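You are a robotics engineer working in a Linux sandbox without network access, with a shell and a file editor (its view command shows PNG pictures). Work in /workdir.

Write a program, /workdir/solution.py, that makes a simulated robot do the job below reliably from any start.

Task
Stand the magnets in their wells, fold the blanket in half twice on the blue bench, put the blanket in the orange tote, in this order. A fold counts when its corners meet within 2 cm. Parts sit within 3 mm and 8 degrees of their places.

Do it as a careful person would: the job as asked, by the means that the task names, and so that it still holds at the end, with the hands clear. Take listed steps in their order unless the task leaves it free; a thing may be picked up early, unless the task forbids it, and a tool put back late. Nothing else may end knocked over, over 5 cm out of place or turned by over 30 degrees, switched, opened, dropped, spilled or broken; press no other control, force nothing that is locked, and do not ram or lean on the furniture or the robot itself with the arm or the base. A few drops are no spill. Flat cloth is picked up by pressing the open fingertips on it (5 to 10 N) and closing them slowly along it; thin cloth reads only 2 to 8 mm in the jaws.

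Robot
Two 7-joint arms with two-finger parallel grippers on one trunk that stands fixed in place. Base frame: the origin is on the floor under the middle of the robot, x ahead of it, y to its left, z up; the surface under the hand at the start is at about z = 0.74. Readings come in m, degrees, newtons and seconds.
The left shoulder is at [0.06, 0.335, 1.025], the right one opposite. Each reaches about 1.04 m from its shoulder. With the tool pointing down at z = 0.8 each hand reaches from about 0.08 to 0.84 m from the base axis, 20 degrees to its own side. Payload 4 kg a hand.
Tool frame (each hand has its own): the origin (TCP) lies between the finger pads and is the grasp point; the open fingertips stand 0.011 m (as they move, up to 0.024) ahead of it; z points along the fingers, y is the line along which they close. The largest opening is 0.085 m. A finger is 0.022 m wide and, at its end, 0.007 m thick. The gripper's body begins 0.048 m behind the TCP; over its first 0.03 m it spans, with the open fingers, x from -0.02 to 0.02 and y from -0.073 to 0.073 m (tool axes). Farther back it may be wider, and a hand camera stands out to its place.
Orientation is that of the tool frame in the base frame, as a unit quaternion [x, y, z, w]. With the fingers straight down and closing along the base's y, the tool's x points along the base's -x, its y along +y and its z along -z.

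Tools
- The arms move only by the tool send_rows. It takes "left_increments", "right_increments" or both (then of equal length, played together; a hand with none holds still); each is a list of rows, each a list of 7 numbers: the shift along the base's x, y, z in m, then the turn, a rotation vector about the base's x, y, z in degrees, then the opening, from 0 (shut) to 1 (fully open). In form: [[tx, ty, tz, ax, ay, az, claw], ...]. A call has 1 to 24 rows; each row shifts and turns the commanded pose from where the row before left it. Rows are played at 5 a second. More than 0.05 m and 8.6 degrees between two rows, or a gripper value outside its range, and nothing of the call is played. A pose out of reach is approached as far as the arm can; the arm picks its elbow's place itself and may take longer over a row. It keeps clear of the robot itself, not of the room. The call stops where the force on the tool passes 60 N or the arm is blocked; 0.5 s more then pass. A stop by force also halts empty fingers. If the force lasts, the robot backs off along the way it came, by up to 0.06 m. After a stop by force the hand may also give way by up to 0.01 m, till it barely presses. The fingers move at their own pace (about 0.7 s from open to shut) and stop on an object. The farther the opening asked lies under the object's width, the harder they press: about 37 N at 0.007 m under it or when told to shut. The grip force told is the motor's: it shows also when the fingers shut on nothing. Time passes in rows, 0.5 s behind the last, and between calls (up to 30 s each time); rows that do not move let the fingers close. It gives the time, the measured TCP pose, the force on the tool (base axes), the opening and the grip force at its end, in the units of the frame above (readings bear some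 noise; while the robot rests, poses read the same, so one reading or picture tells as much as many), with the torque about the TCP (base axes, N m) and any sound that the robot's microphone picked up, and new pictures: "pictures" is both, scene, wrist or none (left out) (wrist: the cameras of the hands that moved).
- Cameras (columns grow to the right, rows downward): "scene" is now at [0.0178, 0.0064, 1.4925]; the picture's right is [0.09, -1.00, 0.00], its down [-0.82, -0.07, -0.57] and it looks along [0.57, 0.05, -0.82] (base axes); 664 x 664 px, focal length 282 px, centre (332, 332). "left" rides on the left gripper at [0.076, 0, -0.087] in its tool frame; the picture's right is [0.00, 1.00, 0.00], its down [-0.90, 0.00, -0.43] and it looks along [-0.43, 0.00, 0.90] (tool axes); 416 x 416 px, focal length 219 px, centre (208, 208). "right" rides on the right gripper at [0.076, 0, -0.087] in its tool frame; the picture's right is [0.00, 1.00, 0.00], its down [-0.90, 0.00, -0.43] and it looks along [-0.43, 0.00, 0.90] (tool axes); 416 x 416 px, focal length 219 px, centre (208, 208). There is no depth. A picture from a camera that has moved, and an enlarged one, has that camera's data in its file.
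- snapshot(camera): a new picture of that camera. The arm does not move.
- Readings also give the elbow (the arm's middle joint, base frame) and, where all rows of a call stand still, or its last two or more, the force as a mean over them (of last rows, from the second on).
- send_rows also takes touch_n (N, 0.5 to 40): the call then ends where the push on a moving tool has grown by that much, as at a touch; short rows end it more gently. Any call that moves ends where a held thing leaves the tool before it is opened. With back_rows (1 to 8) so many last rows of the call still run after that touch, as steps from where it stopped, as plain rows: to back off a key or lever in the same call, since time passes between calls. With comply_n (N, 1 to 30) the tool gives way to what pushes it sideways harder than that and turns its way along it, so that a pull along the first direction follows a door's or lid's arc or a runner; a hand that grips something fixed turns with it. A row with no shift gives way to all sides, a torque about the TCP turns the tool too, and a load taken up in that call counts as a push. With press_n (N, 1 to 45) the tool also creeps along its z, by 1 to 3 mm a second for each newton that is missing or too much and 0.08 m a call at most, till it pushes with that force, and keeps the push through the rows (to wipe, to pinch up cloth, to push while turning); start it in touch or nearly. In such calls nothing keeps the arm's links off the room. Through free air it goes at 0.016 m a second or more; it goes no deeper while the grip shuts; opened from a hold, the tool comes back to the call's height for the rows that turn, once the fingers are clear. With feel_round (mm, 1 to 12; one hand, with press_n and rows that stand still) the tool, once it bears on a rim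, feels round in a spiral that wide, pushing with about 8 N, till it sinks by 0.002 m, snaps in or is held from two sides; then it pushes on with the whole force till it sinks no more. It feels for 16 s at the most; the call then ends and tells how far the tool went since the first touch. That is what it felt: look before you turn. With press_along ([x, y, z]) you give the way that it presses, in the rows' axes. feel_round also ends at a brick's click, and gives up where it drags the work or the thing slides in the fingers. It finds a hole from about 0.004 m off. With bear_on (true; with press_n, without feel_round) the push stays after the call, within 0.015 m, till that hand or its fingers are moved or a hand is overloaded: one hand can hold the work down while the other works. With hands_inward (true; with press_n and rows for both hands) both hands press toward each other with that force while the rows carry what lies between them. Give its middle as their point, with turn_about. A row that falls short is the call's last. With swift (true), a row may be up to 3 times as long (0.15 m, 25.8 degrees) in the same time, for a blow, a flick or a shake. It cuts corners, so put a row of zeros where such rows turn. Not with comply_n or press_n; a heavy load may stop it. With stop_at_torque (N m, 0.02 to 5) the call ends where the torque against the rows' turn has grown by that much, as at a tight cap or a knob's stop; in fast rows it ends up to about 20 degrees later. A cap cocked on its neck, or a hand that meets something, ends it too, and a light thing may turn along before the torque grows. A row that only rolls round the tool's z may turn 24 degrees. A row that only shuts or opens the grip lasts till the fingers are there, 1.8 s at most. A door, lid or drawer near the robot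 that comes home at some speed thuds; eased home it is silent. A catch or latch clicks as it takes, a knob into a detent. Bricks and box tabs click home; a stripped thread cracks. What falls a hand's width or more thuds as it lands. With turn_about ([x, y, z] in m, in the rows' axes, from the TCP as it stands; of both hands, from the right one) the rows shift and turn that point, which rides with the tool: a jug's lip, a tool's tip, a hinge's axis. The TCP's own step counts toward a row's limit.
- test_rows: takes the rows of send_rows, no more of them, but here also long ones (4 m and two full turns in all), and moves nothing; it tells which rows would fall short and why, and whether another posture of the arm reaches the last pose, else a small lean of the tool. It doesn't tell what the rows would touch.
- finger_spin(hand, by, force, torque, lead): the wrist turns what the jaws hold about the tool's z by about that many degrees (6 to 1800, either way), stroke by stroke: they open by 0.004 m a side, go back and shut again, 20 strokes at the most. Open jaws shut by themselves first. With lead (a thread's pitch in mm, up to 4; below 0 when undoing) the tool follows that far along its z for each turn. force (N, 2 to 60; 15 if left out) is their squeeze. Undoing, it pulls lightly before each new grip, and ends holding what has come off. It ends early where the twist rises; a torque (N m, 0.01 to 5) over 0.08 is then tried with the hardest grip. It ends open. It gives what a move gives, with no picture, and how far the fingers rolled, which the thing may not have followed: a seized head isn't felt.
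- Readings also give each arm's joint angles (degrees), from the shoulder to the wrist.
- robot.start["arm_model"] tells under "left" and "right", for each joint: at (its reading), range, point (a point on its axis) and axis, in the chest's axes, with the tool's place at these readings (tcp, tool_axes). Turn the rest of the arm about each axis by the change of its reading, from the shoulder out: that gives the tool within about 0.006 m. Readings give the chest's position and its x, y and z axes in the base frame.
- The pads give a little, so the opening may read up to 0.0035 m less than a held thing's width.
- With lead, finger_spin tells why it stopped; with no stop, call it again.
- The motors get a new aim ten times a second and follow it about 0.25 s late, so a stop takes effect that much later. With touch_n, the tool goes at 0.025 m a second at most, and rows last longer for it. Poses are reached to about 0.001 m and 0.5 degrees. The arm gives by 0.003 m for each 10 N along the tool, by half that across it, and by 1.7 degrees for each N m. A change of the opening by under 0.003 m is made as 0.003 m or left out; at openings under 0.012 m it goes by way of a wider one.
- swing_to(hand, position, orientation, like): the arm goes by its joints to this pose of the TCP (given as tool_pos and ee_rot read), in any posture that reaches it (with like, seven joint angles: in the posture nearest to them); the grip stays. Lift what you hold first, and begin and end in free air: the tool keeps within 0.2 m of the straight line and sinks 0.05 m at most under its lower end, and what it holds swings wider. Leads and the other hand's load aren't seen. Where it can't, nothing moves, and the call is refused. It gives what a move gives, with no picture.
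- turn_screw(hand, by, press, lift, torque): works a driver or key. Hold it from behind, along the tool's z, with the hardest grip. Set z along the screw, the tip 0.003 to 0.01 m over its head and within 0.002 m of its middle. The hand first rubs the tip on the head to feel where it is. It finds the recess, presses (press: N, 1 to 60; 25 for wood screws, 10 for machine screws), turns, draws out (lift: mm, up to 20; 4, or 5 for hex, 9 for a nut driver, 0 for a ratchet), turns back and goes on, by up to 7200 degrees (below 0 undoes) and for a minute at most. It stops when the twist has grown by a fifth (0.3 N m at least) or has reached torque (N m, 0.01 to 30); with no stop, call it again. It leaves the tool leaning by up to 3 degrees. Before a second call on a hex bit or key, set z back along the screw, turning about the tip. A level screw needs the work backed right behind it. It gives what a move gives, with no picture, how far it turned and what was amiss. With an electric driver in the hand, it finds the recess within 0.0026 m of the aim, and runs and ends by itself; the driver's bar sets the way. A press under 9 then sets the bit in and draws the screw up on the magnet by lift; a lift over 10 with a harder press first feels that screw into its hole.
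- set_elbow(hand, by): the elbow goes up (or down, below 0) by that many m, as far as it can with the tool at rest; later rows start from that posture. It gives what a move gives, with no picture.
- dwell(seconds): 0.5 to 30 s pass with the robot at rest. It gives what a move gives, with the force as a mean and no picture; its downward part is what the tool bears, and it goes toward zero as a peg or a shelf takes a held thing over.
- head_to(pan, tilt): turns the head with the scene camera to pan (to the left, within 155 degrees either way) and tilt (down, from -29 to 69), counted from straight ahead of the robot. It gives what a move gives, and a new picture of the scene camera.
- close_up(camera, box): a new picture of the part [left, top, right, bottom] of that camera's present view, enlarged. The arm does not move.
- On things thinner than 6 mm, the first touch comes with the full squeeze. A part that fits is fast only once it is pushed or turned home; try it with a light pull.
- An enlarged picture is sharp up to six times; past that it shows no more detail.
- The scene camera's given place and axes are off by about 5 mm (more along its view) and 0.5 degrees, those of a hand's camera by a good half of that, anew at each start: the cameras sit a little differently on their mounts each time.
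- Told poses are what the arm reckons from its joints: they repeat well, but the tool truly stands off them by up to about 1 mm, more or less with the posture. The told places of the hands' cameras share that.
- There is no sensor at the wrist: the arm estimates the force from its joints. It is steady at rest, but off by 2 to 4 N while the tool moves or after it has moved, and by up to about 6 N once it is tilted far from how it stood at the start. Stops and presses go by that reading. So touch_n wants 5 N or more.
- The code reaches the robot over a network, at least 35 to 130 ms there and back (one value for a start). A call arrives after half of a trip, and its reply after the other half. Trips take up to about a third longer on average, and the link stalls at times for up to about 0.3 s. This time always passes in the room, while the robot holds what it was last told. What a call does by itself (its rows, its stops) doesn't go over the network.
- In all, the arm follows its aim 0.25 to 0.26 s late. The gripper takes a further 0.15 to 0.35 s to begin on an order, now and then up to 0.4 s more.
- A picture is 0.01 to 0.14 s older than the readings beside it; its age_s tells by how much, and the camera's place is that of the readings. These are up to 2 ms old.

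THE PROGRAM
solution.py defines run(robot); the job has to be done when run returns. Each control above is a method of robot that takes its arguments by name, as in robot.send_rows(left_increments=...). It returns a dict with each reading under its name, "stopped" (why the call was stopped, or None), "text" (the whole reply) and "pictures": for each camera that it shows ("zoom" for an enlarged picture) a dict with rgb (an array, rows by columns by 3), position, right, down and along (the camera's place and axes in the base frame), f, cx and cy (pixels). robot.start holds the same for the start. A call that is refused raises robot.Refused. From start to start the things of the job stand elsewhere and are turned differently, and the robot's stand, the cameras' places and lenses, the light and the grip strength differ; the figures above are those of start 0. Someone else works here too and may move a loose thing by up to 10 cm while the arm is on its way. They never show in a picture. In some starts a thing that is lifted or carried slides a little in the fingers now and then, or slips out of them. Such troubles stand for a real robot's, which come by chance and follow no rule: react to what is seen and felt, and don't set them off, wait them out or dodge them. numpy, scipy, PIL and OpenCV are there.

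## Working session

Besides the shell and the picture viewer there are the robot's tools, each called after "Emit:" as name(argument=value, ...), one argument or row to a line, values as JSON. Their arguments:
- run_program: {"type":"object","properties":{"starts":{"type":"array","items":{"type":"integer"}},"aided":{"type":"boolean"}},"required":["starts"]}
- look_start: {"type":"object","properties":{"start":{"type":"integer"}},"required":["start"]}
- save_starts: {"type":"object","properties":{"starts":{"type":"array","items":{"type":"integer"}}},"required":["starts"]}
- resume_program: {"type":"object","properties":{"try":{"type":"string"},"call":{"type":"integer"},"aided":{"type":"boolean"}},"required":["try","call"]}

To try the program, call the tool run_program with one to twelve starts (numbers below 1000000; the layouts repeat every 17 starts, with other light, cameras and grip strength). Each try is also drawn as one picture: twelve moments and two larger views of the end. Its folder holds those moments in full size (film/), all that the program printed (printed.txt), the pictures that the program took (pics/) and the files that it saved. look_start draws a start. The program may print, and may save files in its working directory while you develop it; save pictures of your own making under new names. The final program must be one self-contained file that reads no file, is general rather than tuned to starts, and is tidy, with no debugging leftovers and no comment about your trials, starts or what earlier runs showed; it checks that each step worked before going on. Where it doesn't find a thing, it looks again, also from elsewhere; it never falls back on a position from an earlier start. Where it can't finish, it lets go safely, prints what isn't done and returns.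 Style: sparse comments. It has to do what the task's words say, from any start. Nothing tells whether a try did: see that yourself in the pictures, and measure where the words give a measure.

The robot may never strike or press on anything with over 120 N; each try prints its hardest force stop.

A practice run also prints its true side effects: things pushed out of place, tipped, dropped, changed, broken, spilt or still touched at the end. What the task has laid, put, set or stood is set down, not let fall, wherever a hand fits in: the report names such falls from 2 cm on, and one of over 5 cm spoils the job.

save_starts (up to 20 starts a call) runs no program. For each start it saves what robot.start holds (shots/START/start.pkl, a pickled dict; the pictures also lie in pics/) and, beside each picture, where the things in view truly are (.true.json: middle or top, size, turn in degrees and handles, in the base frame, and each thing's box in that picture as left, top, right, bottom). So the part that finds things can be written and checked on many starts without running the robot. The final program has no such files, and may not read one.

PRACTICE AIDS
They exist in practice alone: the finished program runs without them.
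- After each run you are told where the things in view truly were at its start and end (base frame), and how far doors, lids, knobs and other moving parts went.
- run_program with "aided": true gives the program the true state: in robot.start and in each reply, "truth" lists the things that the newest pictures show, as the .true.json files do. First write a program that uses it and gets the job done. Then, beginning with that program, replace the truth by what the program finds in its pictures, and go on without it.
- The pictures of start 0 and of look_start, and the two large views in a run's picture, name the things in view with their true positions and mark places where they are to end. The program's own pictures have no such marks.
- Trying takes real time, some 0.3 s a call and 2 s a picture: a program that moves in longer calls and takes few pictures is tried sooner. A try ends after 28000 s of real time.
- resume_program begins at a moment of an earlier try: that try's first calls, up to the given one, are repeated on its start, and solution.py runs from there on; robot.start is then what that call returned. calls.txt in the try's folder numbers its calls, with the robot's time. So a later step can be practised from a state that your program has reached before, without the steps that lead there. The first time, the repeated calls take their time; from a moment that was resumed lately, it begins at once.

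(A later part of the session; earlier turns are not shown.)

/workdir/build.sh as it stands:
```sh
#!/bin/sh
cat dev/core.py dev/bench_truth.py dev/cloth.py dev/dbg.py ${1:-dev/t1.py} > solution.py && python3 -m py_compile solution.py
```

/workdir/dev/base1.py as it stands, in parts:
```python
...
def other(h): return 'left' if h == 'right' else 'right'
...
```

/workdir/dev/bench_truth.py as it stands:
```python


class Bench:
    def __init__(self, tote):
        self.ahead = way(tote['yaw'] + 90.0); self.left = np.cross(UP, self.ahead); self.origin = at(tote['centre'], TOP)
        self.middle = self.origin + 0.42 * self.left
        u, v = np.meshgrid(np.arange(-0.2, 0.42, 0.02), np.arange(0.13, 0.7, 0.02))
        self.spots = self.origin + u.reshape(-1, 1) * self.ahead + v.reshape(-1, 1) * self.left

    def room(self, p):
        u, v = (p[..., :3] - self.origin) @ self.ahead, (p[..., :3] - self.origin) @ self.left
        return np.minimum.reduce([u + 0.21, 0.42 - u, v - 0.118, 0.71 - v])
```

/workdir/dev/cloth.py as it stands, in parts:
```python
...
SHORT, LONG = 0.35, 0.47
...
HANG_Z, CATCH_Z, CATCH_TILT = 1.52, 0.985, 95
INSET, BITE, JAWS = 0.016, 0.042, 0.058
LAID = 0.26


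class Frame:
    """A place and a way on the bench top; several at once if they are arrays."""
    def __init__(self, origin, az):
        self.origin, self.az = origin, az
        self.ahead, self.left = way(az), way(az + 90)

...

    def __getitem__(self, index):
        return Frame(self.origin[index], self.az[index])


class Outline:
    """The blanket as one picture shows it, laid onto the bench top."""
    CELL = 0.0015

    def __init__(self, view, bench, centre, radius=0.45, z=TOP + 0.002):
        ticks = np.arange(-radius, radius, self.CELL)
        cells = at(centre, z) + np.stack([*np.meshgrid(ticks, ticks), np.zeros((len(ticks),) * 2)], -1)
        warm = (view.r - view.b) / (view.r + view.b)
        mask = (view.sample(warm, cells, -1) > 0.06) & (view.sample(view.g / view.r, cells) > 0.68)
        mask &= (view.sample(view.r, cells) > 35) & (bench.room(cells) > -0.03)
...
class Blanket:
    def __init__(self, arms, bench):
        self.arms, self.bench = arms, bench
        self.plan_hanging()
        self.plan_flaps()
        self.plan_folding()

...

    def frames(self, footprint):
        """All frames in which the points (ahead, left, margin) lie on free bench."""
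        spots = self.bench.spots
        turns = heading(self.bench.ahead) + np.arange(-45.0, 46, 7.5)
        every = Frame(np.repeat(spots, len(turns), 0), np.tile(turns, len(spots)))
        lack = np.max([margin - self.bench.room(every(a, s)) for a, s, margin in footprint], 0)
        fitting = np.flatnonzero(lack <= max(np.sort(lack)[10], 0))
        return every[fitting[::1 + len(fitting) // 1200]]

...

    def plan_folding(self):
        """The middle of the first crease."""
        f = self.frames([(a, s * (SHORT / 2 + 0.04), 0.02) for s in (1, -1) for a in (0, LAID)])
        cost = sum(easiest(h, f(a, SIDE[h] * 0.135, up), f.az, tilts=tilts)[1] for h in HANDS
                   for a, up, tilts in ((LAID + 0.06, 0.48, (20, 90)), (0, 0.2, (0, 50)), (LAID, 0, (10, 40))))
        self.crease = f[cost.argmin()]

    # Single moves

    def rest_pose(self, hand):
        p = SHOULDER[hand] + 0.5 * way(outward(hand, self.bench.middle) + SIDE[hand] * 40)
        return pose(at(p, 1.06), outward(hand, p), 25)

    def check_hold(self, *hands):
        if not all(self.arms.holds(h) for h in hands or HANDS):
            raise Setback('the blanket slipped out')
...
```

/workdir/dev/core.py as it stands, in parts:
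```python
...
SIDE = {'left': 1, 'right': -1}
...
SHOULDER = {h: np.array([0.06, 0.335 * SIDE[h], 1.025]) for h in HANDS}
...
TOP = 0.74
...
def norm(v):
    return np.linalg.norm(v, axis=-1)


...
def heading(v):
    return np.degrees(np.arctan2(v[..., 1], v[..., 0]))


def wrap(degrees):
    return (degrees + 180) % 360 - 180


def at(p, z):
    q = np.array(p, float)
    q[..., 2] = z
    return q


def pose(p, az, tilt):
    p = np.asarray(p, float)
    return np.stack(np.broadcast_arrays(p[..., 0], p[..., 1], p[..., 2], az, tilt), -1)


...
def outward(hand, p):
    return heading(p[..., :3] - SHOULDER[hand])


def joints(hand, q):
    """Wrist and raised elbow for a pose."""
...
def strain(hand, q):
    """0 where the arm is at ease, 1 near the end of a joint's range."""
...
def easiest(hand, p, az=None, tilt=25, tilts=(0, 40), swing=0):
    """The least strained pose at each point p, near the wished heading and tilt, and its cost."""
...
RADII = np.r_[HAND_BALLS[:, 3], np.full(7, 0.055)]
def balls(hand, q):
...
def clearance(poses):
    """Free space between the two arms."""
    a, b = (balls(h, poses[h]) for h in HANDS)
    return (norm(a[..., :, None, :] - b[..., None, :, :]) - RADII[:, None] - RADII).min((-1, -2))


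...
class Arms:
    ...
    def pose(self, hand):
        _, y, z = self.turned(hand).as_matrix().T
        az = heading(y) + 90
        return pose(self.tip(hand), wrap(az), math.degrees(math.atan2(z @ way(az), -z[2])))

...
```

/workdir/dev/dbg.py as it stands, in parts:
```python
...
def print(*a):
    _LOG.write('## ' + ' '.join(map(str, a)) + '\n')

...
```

View /workdir/v/m.png

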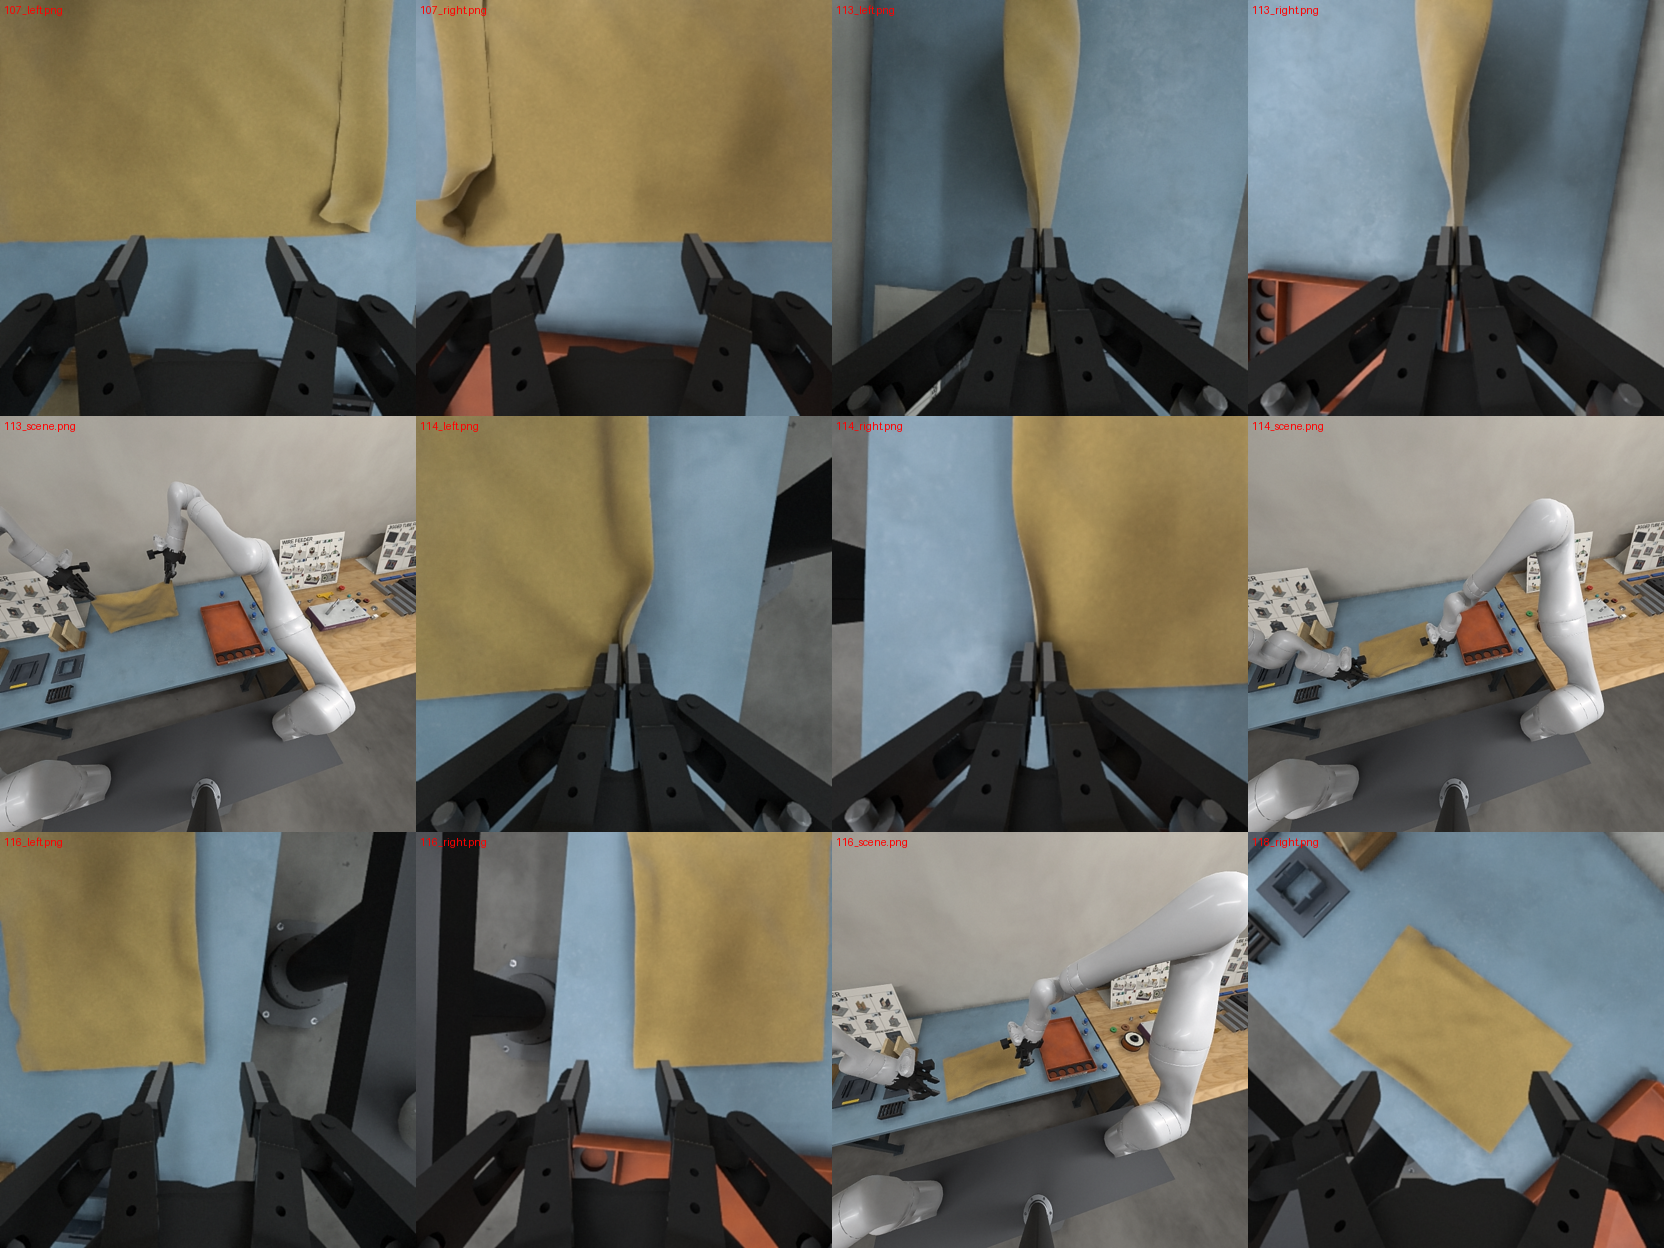

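```bash
cd /workdir; cat dev/chk_plan.py; python3 - <<'EOF'
import json,glob
for s in range(17):
    d=json.load(open(glob.glob(f'shots/{s}/pics/*scene.true.json')[0]))
    d=d if isinstance(d,list) else d['things']
    t=[x for x in d if x['name']=='tote'][0]; b=[x for x in d if x['name']=='blanket']
    print(s,t['centre'],t['yaw'], b[0]['centre'] if b else None, sum(x['name']=='magnet' for x in d))
EOF
```

```text
import sys, json, time, pickle
sys.path.insert(0,'/tmp')
from m import *
np.set_printoptions(precision=2,suppress=True,linewidth=200)
for s in [0,2,3,4,5,1,7,9,14,15]:
    T={t['name']:t for t in (lambda d: d if isinstance(d,list) else d['things'])(json.load(open(f'/workdir/shots/{s}/pics/000_scene.true.json')))}
    bench=Bench(T['tote']); t=time.time()
    b=Blanket(None,bench)
    uv=lambda p: np.array([(p-bench.origin)@bench.ahead,(p-bench.origin)@bench.left])
    H=heading(bench.ahead)
    f=b.flaps; c=b.crease
    print(s,'%.1fs'%(time.time()-t),'axis',uv(b.axis),'flaps',uv(f.origin),f.az-H,b.keeper,np.array([easiest(h,f(a,SIDE[h]*.27,up),tilts=(0,60))[1] for h in HANDS for a,up in((.3,.25),(0,.06))]),'%.2f'%easiest(OTHER[b.keeper],f(.22,SIDE[b.keeper]*.08))[1],'crease',uv(c.origin),c.az-H,np.array([easiest(h, c(a, SIDE[h] * 0.15, up), c.az, tilts=tilts)[1] for h in HANDS for a, up, tilts in ((0.36, 0.48, (20, 70)), (0, 0.2, (0, 50)), (0.28, 0, (10, 35)))]))
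print(posture('left',b.rest_pose('left')),posture('right',b.rest_pose('right')))
0 [0.62, -0.115, 0.756] -90.0 [0.613, 0.373, 0.76] 5
1 [0.52, -0.265, 0.756] -90.0 [0.621, 0.149, 0.76] 5
2 [0.62, -0.065, 0.756] -90.0 [0.64, 0.321, 0.765] 5
3 [0.62, -0.165, 0.756] -90.0 [0.68, 0.36, 0.762] 5
4 [0.322, -0.626, 0.756] -135.0 [0.622, -0.399, 0.764] 5
5 [0.57, -0.265, 0.756] -90.0 [0.578, 0.116, 0.764] 5
6 [0.62, -0.065, 0.756] -90.0 [0.614, 0.404, 0.763] 5
7 [0.52, -0.465, 0.756] -90.0 [0.647, -0.032, 0.764] 5
8 [0.62, -0.065, 0.756] -90.0 [0.606, 0.395, 0.762] 5
9 [0.47, -0.515, 0.756] -90.0 [0.542, -0.132, 0.761] 5
10 [0.62, -0.065, 0.756] -90.0 [0.688, 0.339, 0.76] 5
11 [0.62, -0.165, 0.756] -90.0 [0.722, 0.208, 0.76] 5
12 [0.52, -0.265, 0.756] -90.0 [0.614, 0.114, 0.763] 5
13 [0.62, -0.165, 0.756] -90.0 [0.657, 0.248, 0.761] 5
14 [0.62, -0.215, 0.756] -90.0 [0.66, 0.293, 0.762] 5
15 [0.62, -0.265, 0.756] -90.0 [0.625, 0.162, 0.761] 5
16 [0.52, -0.265, 0.756] -90.0 [0.621, 0.12, 0.76] 5
```

```bash
cd /workdir; cp dev/cloth.py dev/cloth_old.py; python3 - <<'EOF'
s=open('dev/cloth.py').read()
s=s.replace('''INSET, BITE, JAWS = 0.016, 0.042, 0.058
LAID = 0.26
''','''JAWS, INSET = 0.058, 0.024
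''')
s=s.replace('''class Outline:
''','''def trail(far, length):
    """Stations (ahead, up) that draw a hanging length of cloth out flat, hem first, with the hem ending at far."""
    return [(far + 0.08, length + 0.012), (far - 0.07, length - 0.07), (far - length + 0.04, 0.045),
            (far - length + 0.005, 0.012)]


class Outline:
''')
s=s.replace('''    def frames(self, footprint):
        """All frames in which the points (ahead, left, margin) lie on free bench."""
        spots = self.bench.spots
        turns = heading(self.bench.ahead) + np.arange(-45.0, 46, 7.5)
''','''    def frames(self, footprint, az=None, swing=45):
        """Frames in which the points (ahead, left, margin) lie on free bench."""
        spots = self.bench.spots
        turns = (heading(self.bench.ahead) if az is None else az) + np.arange(-swing, swing + 1, 7.5)
''')
a=s.index('    def plan_folding(self):'); b=s.index('    # Single moves')
s=s[:a]+'''    def astride(self, stations, width):
        """How each hand best stands (turn, tilt) on a crease that passes through the given frames, and the cost."""
        turns, leans = np.r_[np.full(9, -90), np.full(4, 90)], np.r_[0:41:5, -15:1:5]
        stance, total = {}, 0
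        for h in HANDS:
            cost = sum(strain(h, pose(f(0, SIDE[h] * width / 2)[..., None, :], f.az[..., None] + SIDE[h] * turns, leans))
                       for f in stations) + ((leans - 20) / 80) ** 2
            best = cost.argmin(-1)
            stance[h] = SIDE[h] * turns[best], leans[best]
            total = total + cost.min(-1)
        room = np.min([clearance(self.on_crease(f, width, stance)) for f in np.broadcast_arrays and stations], 0)
        return stance, total + (np.maximum(0.06 - room, 0) / 0.03) ** 2

    def on_crease(self, f, width, stance):
        return {h: pose(f(0, SIDE[h] * width / 2), f.az + turn, tilt) for h, (turn, tilt) in stance.items()}

    def plan_sheet(self):
        """Where to lay the blanket out."""
        f = self.frames([(a, s * SHORT / 2, m) for s in (1, -1) for a, m in ((-LONG / 2, 0.03), (LONG / 2 + 0.04, 0.02))],
                        swing=90)
        cost = sum(easiest(h, f(a, SIDE[h] * 0.145, up), None, 25 + 60 * up, (0, 40 + 100 * up))[1]
                   for h in HANDS for a, up in trail(LONG / 2, LONG - 0.015))
        cost += 2 * self.astride([f.shifted(0, up) for up in (0, LONG / 2)], SHORT - 2 * INSET)[1]
        self.sheet = f[cost.argmin()]
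        print('sheet', cost.min())

    def plan_fold(self, start, width, half, outlook):
        """Where to lay the piece down again, which way its hem trails, and how the hands stand."""
        plans = []
        for sign in (1, -1):
            f = self.frames([(sign * a, s * (width / 2 + 0.03), 0.03) for s in (1, -1)
                             for a in (-half / 2 - 0.02, half / 2 + 0.04)], start.az, 60)
            here = Frame(np.tile(start.origin, (len(f.az), 1)), np.full(len(f.az), start.az))
            stations = [here, here.shifted(0, half)] + [f.shifted(sign * a, up) for a, up in trail(half / 2, half)]
            stance, cost = self.astride(stations, width - 2 * INSET)
            cost += outlook(f, sign) + norm(f.origin - start.origin) + abs(f.az - start.az) / 300
            best = cost.argmin()
            plans.append((cost[best], f[best], sign, {h: (t[best], l[best]) for h, (t, l) in stance.items()}))
        print('fold', min(p[0] for p in plans))
        return min(plans, key=lambda plan: plan[0])[1:]

    def across(self, f):
        """The cost of taking a once folded piece by its second crease, with the left hand at one end or the other."""
        turned = [Frame(f.origin, f.az + turn) for turn in (90, -90)]
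        return np.array([self.astride([t, t.shifted(0, SHORT / 2)], LONG / 2 - 2 * INSET)[1] for t in turned])

'''+s[b:]
s=s.replace(" for f in np.broadcast_arrays and stations]"," for f in stations]")
s=s.replace("self.plan_folding()","self.plan_sheet()")
s=s.replace('''    def __getitem__(self, index):''','''    def shifted(self, ahead, up=0.0):
        return Frame(self(ahead, 0, up), self.az)

    def __getitem__(self, index):''')
s=s.replace("self.origin, self.az = origin, az","self.origin, self.az = origin, np.asarray(az, float)")
open('dev/cloth.py','w').write(s)
EOF
cat > dev/chk_plan.py <<'EOF'
import sys, json, time, pickle
src=''.join(open('/workdir/dev/'+f).read() for f in ('core.py','bench_truth.py','cloth.py'))
exec(src)
np.set_printoptions(precision=2,suppress=True,linewidth=200)
for s in [0,2,3,4,5,1,7,9,14,15]:
    T={t['name']:t for t in (lambda d: d if isinstance(d,list) else d['things'])(json.load(open(f'/workdir/shots/{s}/pics/000_scene.true.json')))}
    bench=Bench(T['tote']); t=time.time()
    print('=====',s)
    b=Blanket(None,bench)
    uv=lambda p: np.array([(p-bench.origin)@bench.ahead,(p-bench.origin)@bench.left])
    H=heading(bench.ahead)
    f=b.sheet
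    print('  sheet',uv(f.origin),f.az-H,np.array([easiest(h, f(a, SIDE[h] * 0.145, up), None, 25 + 60 * up, (0, 40 + 100 * up))[1] for h in HANDS for a, up in trail(LONG / 2, LONG - 0.015)]))
    g,sign,st=b.plan_fold(f,SHORT,LONG/2,lambda f,sign: b.across(f).min(0))
    print('  fold1',uv(g.origin),g.az-H,sign,{h:np.array(v) for h,v in st.items()}, b.across(g))
    k=Frame(g.origin,g.az+(90,-90)[b.across(g).argmin()])
    g2,sign,st=b.plan_fold(k,LONG/2,SHORT/2,lambda f,sign: 0)
    print('  fold2',k.az-H,uv(g2.origin),g2.az-H,sign,{h:np.array(v) for h,v in st.items()},'%.1fs'%(time.time()-t))
EOF
python3 dev/chk_plan.py
```

```text
===== 0
sheet 3.2808181097666615
  sheet [0.06 0.33] 0.0 [0.31 0.   0.03 0.05 1.19 0.08 0.   0.  ]
fold 12.349169393765658
  fold1 [-0.02  0.37] 0.0 -1 {'left': array([90,  0]), 'right': array([90, 40])} [18.81 10.8 ]
fold 11.907082932504892
  fold2 -90.0 [0.02 0.39] -30.0 -1 {'left': array([90,  0]), 'right': array([90, 40])} 0.5s
===== 2
sheet 4.525987427202542
  sheet [0.06 0.33] 0.0 [0.33 0.   0.03 0.04 1.62 0.11 0.   0.  ]
fold 16.984249246316118
  fold1 [-0.02  0.37] 0.0 -1 {'left': array([90,  0]), 'right': array([90, 40])} [23.31 14.51]
fold 15.61967196730783
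  fold2 -90.0 [0.02 0.35] -30.0 -1 {'left': array([90,  0]), 'right': array([90, 40])} 0.5s
===== 3
sheet 2.459991394026249
  sheet [0.06 0.33] 0.0 [0.31 0.   0.03 0.05 0.91 0.02 0.   0.  ]
fold 9.07187349816871
  fold1 [-0.02  0.37] 0.0 -1 {'left': array([-90,  10]), 'right': array([90, 40])} [13.88  8.01]
fold 8.836162406142831
  fold2 -90.0 [0.02 0.43] -60.0 -1 {'left': array([90,  0]), 'right': array([90, 40])} 0.5s
===== 4
sheet 2.600667138122801
  sheet [-0.    0.39] 90.0 [0.   0.   0.   0.   0.07 0.   0.   0.  ]
fold 27.361434488465587
  fold1 [0.04 0.29] 90.0 1 {'left': array([-90,  40]), 'right': array([-90,   0])} [36.61 20.55]
fold 21.54069113849548
  fold2 0.0 [0.02 0.37] 60.0 -1 {'left': array([-90,  40]), 'right': array([-90,   0])} 0.5s
===== 5
sheet 0.5023309588591512
  sheet [0.06 0.33] 0.0 [0.12 0.   0.05 0.07 0.22 0.   0.01 0.02]
fold 1.7234371332568417
  fold1 [-0.02  0.37] 0.0 -1 {'left': array([-90,  20]), 'right': array([90, 25])} [5.66 1.63]
fold 1.1751423082129928
  fold2 -90.0 [0.02 0.49] -60.0 -1 {'left': array([90,  0]), 'right': array([90, 35])} 0.5s
===== 1
sheet 0.36662112239195266
  sheet [0.08 0.37] -7.5 [0.08 0.   0.08 0.11 0.07 0.   0.01 0.02]
fold 1.5833251556768717
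  fold1 [-0.    0.39] 0.0 -1 {'left': array([-90,  20]), 'right': array([90, 20])} [6.26 1.47]
fold 1.2170544512420545
  fold2 -90.0 [0.02 0.45] -60.0 -1 {'left': array([90,  0]), 'right': array([90, 25])} 0.5s
===== 7
sheet 0.3713575093357973
  sheet [0.08 0.37] 7.5 [0.07 0.   0.01 0.02 0.08 0.   0.08 0.1 ]
fold 1.5979928428600305
  fold1 [-0.02  0.37] 0.0 -1 {'left': array([-90,  20]), 'right': array([90, 20])} [1.47 4.21]
fold 1.5751942456830677
  fold2 90.0 [-0.    0.37] 75.0 -1 {'left': array([-90,  20]), 'right': array([-90,   0])} 0.5s
===== 9
sheet 0.4084048772426123
  sheet [0.12 0.45] 0.0 [0.08 0.   0.03 0.05 0.03 0.   0.08 0.13]
fold 1.5618929320190644
  fold1 [0.04 0.41] 0.0 -1 {'left': array([-90,  20]), 'right': array([90, 20])} [1.47 5.13]
fold 0.8671949582999338
  fold2 90.0 [0.08 0.37] 67.5 -1 {'left': array([-90,  25]), 'right': array([-90,   0])} 0.5s
===== 14
sheet 1.945881989331455
  sheet [0.06 0.33] 0.0 [0.33 0.   0.03 0.04 0.72 0.02 0.   0.  ]
fold 7.204207758581816
  fold1 [-0.02  0.39] 0.0 -1 {'left': array([-90,  15]), 'right': array([90, 40])} [11.96  6.36]
fold 6.880942872331349
  fold2 -90.0 [0.02 0.47] -60.0 -1 {'left': array([90,  0]), 'right': array([90, 40])} 0.5s
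===== 15
sheet 1.6131989344289837
  sheet [0.06 0.33] 0.0 [0.38 0.   0.02 0.04 0.56 0.01 0.   0.01]
fold 5.965861719197998
  fold1 [-0.02  0.37] 0.0 -1 {'left': array([-90,  25]), 'right': array([90, 40])} [8.39 5.37]
fold 4.32170921319402
  fold2 -90.0 [0.02 0.49] -60.0 -1 {'left': array([90,  0]), 'right': array([90, 35])} 0.5s
```

```bash
cd /workdir; python3 - <<'EOF'
s=open('dev/cloth.py').read()
a=s.index('    def astride(self, stations, width):'); b=s.index('    # Single moves')
s=s[:a]+'''    def plan_sheet(self):
        """Where to lay the blanket out."""
        f = self.frames([(a, s * SHORT / 2, 0.02) for s in (1, -1) for a in (-0.19, LONG / 2 + 0.04)], swing=90)
        cost = sum(easiest(h, f(a, SIDE[h] * 0.145, up), None, tilt, (0, 40 + 100 * up))[1]
                   for h in HANDS for a, up, tilt in SPREAD)
        cost += 2 * self.astride(f, SHORT)[1]
        self.sheet = f[cost.argmin()]
        print('sheet', cost.min())

    def hazard(self, poses):
        """A cost for hands that come near each other or the things on the bench."""
        low = sum(np.maximum(0.01 - self.bench.headroom(balls(h, poses[h])[..., 1:9, :], RADII[1:9]), 0) for h in HANDS)
        return (np.maximum(0.06 - clearance(poses), 0) / 0.04) ** 2 + (low / 0.01) ** 2

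    def astride(self, f, width):
        """The best poses for pinching the two ends of a crease, and their cost."""
        turns, leans = np.repeat([-90, 90], 7), np.tile(np.arange(-20, 41, 10), 2)
        q = {h: pose(f(0, SIDE[h] * (width / 2 - INSET))[..., None, :], f.az[..., None] + turns, leans) for h in HANDS}
        pairs = {'left': q['left'][..., :, None, :], 'right': q['right'][..., None, :, :]}
        cost = sum(strain(h, p) + ((p[..., 4] - 10) / 80) ** 2 for h, p in pairs.items()) + self.hazard(pairs)
        cost = cost.reshape(f.az.shape + (-1,))
        best = dict(zip(HANDS, np.divmod(cost.argmin(-1), len(turns))))
        return {h: np.take_along_axis(q[h], best[h][..., None, None], -2)[..., 0, :] for h in HANDS}, cost.min(-1)

    def track(self, start, grips, f, sign, half):
        """The poses that lift a pinched crease and lay it down in the frames f, and their cost."""
        width = norm(grips['left'][:3] - grips['right'][:3])
        stations = [f.shifted(sign * a, up) for a, up in trail(half / 2, half)]
        lift = [Frame(at(start.origin + s * (stations[0].origin - start.origin), TOP + r * (half + 0.03)),
                      start.az + s * (f.az - start.az)) for s, r in ((0.15, 0.5), (0.5, 1), (0.9, 1))]
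        track, total = [], 0
        for g in lift + stations:
            up = g.origin[..., 2].max() - TOP
            poses = {}
            for h, q in grips.items():
                poses[h], cost = easiest(h, g(0, SIDE[h] * width / 2), q[3] + g.az - start.az, q[4],
                                         (-20, 40 + 100 * up), 30 if up > 0.08 else 15)
                total = total + cost
            total = total + self.hazard(poses)
            track.append(poses)
        return track, total

    def plan_fold(self, start, grips, width, half, outlook):
        """Where to lay the piece down again, and which way its hem trails."""
        f = self.frames([(a * (half / 2 + 0.01), s * width / 2, 0.02) for s in (1, -1) for a in (1, -1)], start.az, 60)
        ahead = outlook(f) + norm(f.origin - start.origin) + abs(f.az - start.az) / 300
        cost = []
        for sign in (1, -1):
            room = np.min([self.bench.room(f(sign * (half / 2 + 0.06), s * width / 2)) for s in (1, -1)], 0)
            cost.append(ahead + self.track(start, grips, f, sign, half)[1] + 200 * np.maximum(0.01 - room, 0))
        side, best = np.unravel_index(np.argmin(cost), np.shape(cost))
        print('fold', np.min(cost))
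        return f[best], (1, -1)[side]

    def across(self, f):
        """The cost of pinching the second crease, with the left hand at one end or the other."""
        return np.array([self.astride(Frame(f.origin, f.az + turn), LONG / 2)[1] for turn in (90, -90)])

'''+s[b:]
s=s.replace('''JAWS, INSET = 0.058, 0.024
''','''JAWS, INSET = 0.058, 0.024
SPREAD = [(0.31, 0.47, 55), (0.135, 0.36, 45), (-0.01, 0.22, 35), (-0.16, 0.06, 25), (-0.18, 0.02, 25)]
''')
s=s.replace("return every[fitting[::1 + len(fitting) // 1200]]","""near = norm(every.origin[fitting, :2]) < norm(every.origin[fitting, :2]).min() + 0.2
        fitting = np.random.default_rng(0).permutation(fitting[near])
        return every[fitting[:800]]""")
open('dev/cloth.py','w').write(s)
s=open('dev/bench_truth.py').read()
s=s.replace("np.arange(-0.2, 0.42, 0.02), np.arange(0.13, 0.7, 0.02)","np.arange(-0.2, 0.42, 0.015), np.arange(0.13, 0.7, 0.015)")
s+='''
    def headroom(self, centres, radii):
        v = (centres - self.origin) @ self.left
        floor = TOP + np.where(v - radii < 0.118, 0.036, 0) + np.where(v + radii > 0.71, 0.13, 0)
        return (centres[..., 2] - radii - floor).min(-1)
'''
open('dev/bench_truth.py','w').write(s)
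EOF
cat > dev/chk_plan.py <<'EOF'
import sys, json, time, pickle
src=''.join(open('/workdir/dev/'+f).read() for f in ('core.py','bench_truth.py','cloth.py'))
exec(src)
np.set_printoptions(precision=2,suppress=True,linewidth=200)
def show(tr):
    for h in HANDS: print('      ',h[0],' '.join('%.2f(%d,%d)'%(norm(joints(h,p[h])[0]-SHOULDER[h]),wrap(p[h][3]-outward(h,joints(h,p[h])[0])),p[h][4]) for p in tr))
    print('       clr',np.array([clearance(p) for p in tr]))
for s in map(int,sys.argv[1:] or [0,2,3,4,5,1,7,9,14,15]):
    T={t['name']:t for t in (lambda d: d if isinstance(d,list) else d['things'])(json.load(open(f'/workdir/shots/{s}/pics/000_scene.true.json')))}
    bench=Bench(T['tote']); t=time.time()
    print('=====',s)
    b=Blanket(None,bench)
    uv=lambda p: np.array([(p-bench.origin)@bench.ahead,(p-bench.origin)@bench.left])
    H=heading(bench.ahead)
    f=b.sheet
    print('  sheet',uv(f.origin),f.az-H)
    show([{h:easiest(h, f(a, SIDE[h] * 0.145, up), None, tilt, (0, 40 + 100 * up))[0] for h in HANDS} for a, up,tilt in SPREAD])
    gr=b.astride(f,SHORT)[0]
    g,sign=b.plan_fold(f,gr,SHORT,LONG/2,lambda f: 2*b.across(f).min(0))
    print('  fold1',uv(g.origin),g.az-H,sign, b.across(g)); show([gr]+b.track(f,gr,g,sign,LONG/2)[0])
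    k=Frame(g.origin,g.az+(90,-90)[b.across(g).argmin()])
    gr=b.astride(k,LONG/2)[0]
    g2,sign=b.plan_fold(k,gr,LONG/2,SHORT/2,lambda f: 0)
    print('  fold2',k.az-H,uv(g2.origin),g2.az-H,sign,'%.1fs'%(time.time()-t)); show([gr]+b.track(k,gr,g2,sign,SHORT/2)[0])
EOF
python3 dev/chk_plan.py 2 4 15 1 9
```

```text
===== 2
sheet 1.0232688305775066
  sheet [0.06 0.42] -22.5
       l 0.67(0,80) 0.62(0,50) 0.53(0,35) 0.43(0,25) 0.41(0,25)
       r 0.67(0,80) 0.63(0,55) 0.63(0,35) 0.60(0,25) 0.59(0,25)
       clr [0.19 0.19 0.17 0.15 0.15]
fold 1.2998704747882228
  fold1 [-0.05  0.33] 0.0 1 [4.22 0.22]
       l 0.63(63,20) 0.62(53,25) 0.64(49,30) 0.64(67,40) 0.63(72,45) 0.59(93,20) 0.44(95,20) 0.40(95,20)
       r 0.63(29,30) 0.63(36,35) 0.64(35,45) 0.64(34,50) 0.65(38,50) 0.63(65,35) 0.52(57,30) 0.49(55,30)
       clr [0.13 0.15 0.17 0.13 0.11 0.14 0.13 0.13]
fold 0.615605061047898
  fold2 -90.0 [-0.02  0.33] -30.0 1 9.6s
       l 0.55(7,10) 0.60(17,10) 0.64(42,20) 0.62(38,30) 0.64(45,30) 0.59(65,10) 0.52(62,10) 0.49(60,10)
       r 0.63(-71,40) 0.59(-57,40) 0.55(-20,40) 0.58(24,40) 0.61(35,40) 0.52(21,40) 0.49(14,40) 0.49(10,40)
       clr [0.05 0.05 0.05 0.06 0.06 0.06 0.06 0.06]
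===== 4
sheet 0.054936533327570154
  sheet [-0.    0.37] 90.0
       l 0.60(0,55) 0.57(0,45) 0.58(0,35) 0.63(0,25) 0.61(0,30)
       r 0.63(0,65) 0.57(0,45) 0.49(0,35) 0.43(0,25) 0.42(0,25)
       clr [0.17 0.15 0.13 0.11 0.11]
fold 5.383576088463812
  fold1 [0.01 0.37] 30.0 1 [0.34 7.14]
       l 0.61(11,20) 0.62(-2,25) 0.64(-20,45) 0.71(-41,65) 0.76(-49,65) 0.65(-44,50) 0.64(-51,25) 0.64(-66,25)
       r 0.59(-36,10) 0.62(-45,15) 0.64(-34,25) 0.65(-66,40) 0.65(-74,45) 0.61(-90,10) 0.45(-91,10) 0.41(-91,10)
       clr [0.12 0.13 0.18 0.15 0.13 0.19 0.13 0.13]
fold 0.18056374367218517
  fold2 120.0 [0.03 0.37] 90.0 -1 9.3s
       l 0.67(54,40) 0.63(31,40) 0.62(22,45) 0.63(10,45) 0.63(7,45) 0.60(13,40) 0.59(7,40) 0.58(4,40)
       r 0.57(-10,10) 0.57(-12,10) 0.58(-16,10) 0.55(-21,10) 0.54(-21,10) 0.58(-36,10) 0.61(-41,10) 0.63(-43,10)
       clr [0.06 0.06 0.07 0.07 0.07 0.06 0.06 0.06]
===== 15
sheet 0.10908295472719463
  sheet [-0.    0.42] -90.0
       l 0.64(0,65) 0.62(0,45) 0.57(0,35) 0.56(0,25) 0.56(0,25)
       r 0.41(0,55) 0.43(0,45) 0.50(0,35) 0.63(0,25) 0.62(0,30)
       clr [0.14 0.1  0.08 0.08 0.1 ]
fold 1.9810200527207562
  fold1 [0.03 0.34] -82.5 1 [0.06 8.17]
       l 0.62(17,20) 0.63(22,25) 0.63(15,40) 0.64(7,50) 0.65(10,50) 0.63(17,35) 0.62(24,25) 0.63(20,20)
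       r 0.57(-59,20) 0.55(-54,20) 0.55(-42,20) 0.50(-24,20) 0.48(-19,20) 0.50(-37,20) 0.55(-47,20) 0.58(-50,20)
       clr [0.06 0.03 0.03 0.06 0.06 0.06 0.06 0.07]
fold 0.07903778289080073
  fold2 7.5 [-0.03  0.34] 7.5 -1 8.8s
       l 0.56(-76,20) 0.54(-76,20) 0.51(-74,20) 0.43(-70,20) 0.40(-69,20) 0.50(-75,20) 0.55(-77,20) 0.58(-78,20)
       r 0.65(79,20) 0.63(78,20) 0.58(76,20) 0.51(73,20) 0.48(72,20) 0.59(76,20) 0.63(80,25) 0.63(65,25)
       clr [0.07 0.07 0.07 0.07 0.07 0.07 0.08 0.08]
===== 1
sheet 0.0
  sheet [-0.    0.42] -90.0
       l 0.63(0,55) 0.54(0,45) 0.48(0,35) 0.47(0,25) 0.46(0,25)
       r 0.39(0,55) 0.39(0,45) 0.44(0,35) 0.58(0,25) 0.59(0,25)
       clr [0.16 0.11 0.09 0.1  0.09]
fold 0.6339113150447491
  fold1 [0.03 0.4 ] -67.5 1 [0.03 3.01]
       l 0.58(18,10) 0.63(23,10) 0.64(21,25) 0.63(19,35) 0.64(22,35) 0.64(43,15) 0.56(32,10) 0.53(29,10)
       r 0.55(-63,10) 0.54(-55,10) 0.55(-37,10) 0.52(-13,10) 0.51(-6,10) 0.51(-25,10) 0.54(-37,10) 0.56(-40,10)
       clr [0.07 0.05 0.05 0.07 0.07 0.09 0.09 0.09]
fold 0.07106603310690529
  fold2 22.5 [0.03 0.4 ] 15.0 -1 9.3s
       l 0.41(-66,20) 0.41(-66,20) 0.41(-66,20) 0.37(-66,20) 0.36(-60,15) 0.44(-74,20) 0.48(-76,20) 0.51(-77,20)
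       r 0.63(86,20) 0.61(84,20) 0.58(80,20) 0.51(75,20) 0.49(74,20) 0.60(78,20) 0.63(63,20) 0.63(68,30)
       clr [0.07 0.07 0.07 0.07 0.06 0.07 0.07 0.1 ]
===== 9
sheet 0.0
  sheet [0.04 0.37] 90.0
       l 0.38(0,55) 0.38(0,45) 0.44(0,35) 0.57(0,25) 0.59(0,25)
       r 0.63(0,55) 0.54(0,45) 0.48(0,35) 0.46(0,25) 0.46(0,25)
       clr [0.16 0.11 0.09 0.1  0.09]
fold 0.46295225275001495
  fold1 [0.04 0.39] 67.5 1 [2.45 0.03]
       l 0.54(63,10) 0.54(56,10) 0.54(39,10) 0.50(15,10) 0.49(8,10) 0.49(28,10) 0.52(41,10) 0.54(43,10)
       r 0.58(-19,10) 0.62(-24,10) 0.62(-23,25) 0.63(-20,30) 0.64(-24,30) 0.63(-43,10) 0.52(-33,10) 0.50(-30,10)
       clr [0.07 0.05 0.06 0.09 0.09 0.09 0.09 0.09]
fold 0.0703084665103519
  fold2 -22.5 [0.06 0.4 ] -15.0 -1 8.7s
       l 0.60(-85,20) 0.58(-83,20) 0.56(-80,20) 0.49(-76,20) 0.46(-74,20) 0.57(-78,20) 0.63(-80,20) 0.63(-64,20)
       r 0.37(65,20) 0.38(65,20) 0.39(64,20) 0.36(61,20) 0.36(78,20) 0.42(71,20) 0.46(74,20) 0.49(75,20)
       clr [0.07 0.07 0.07 0.07 0.07 0.07 0.07 0.07]
```

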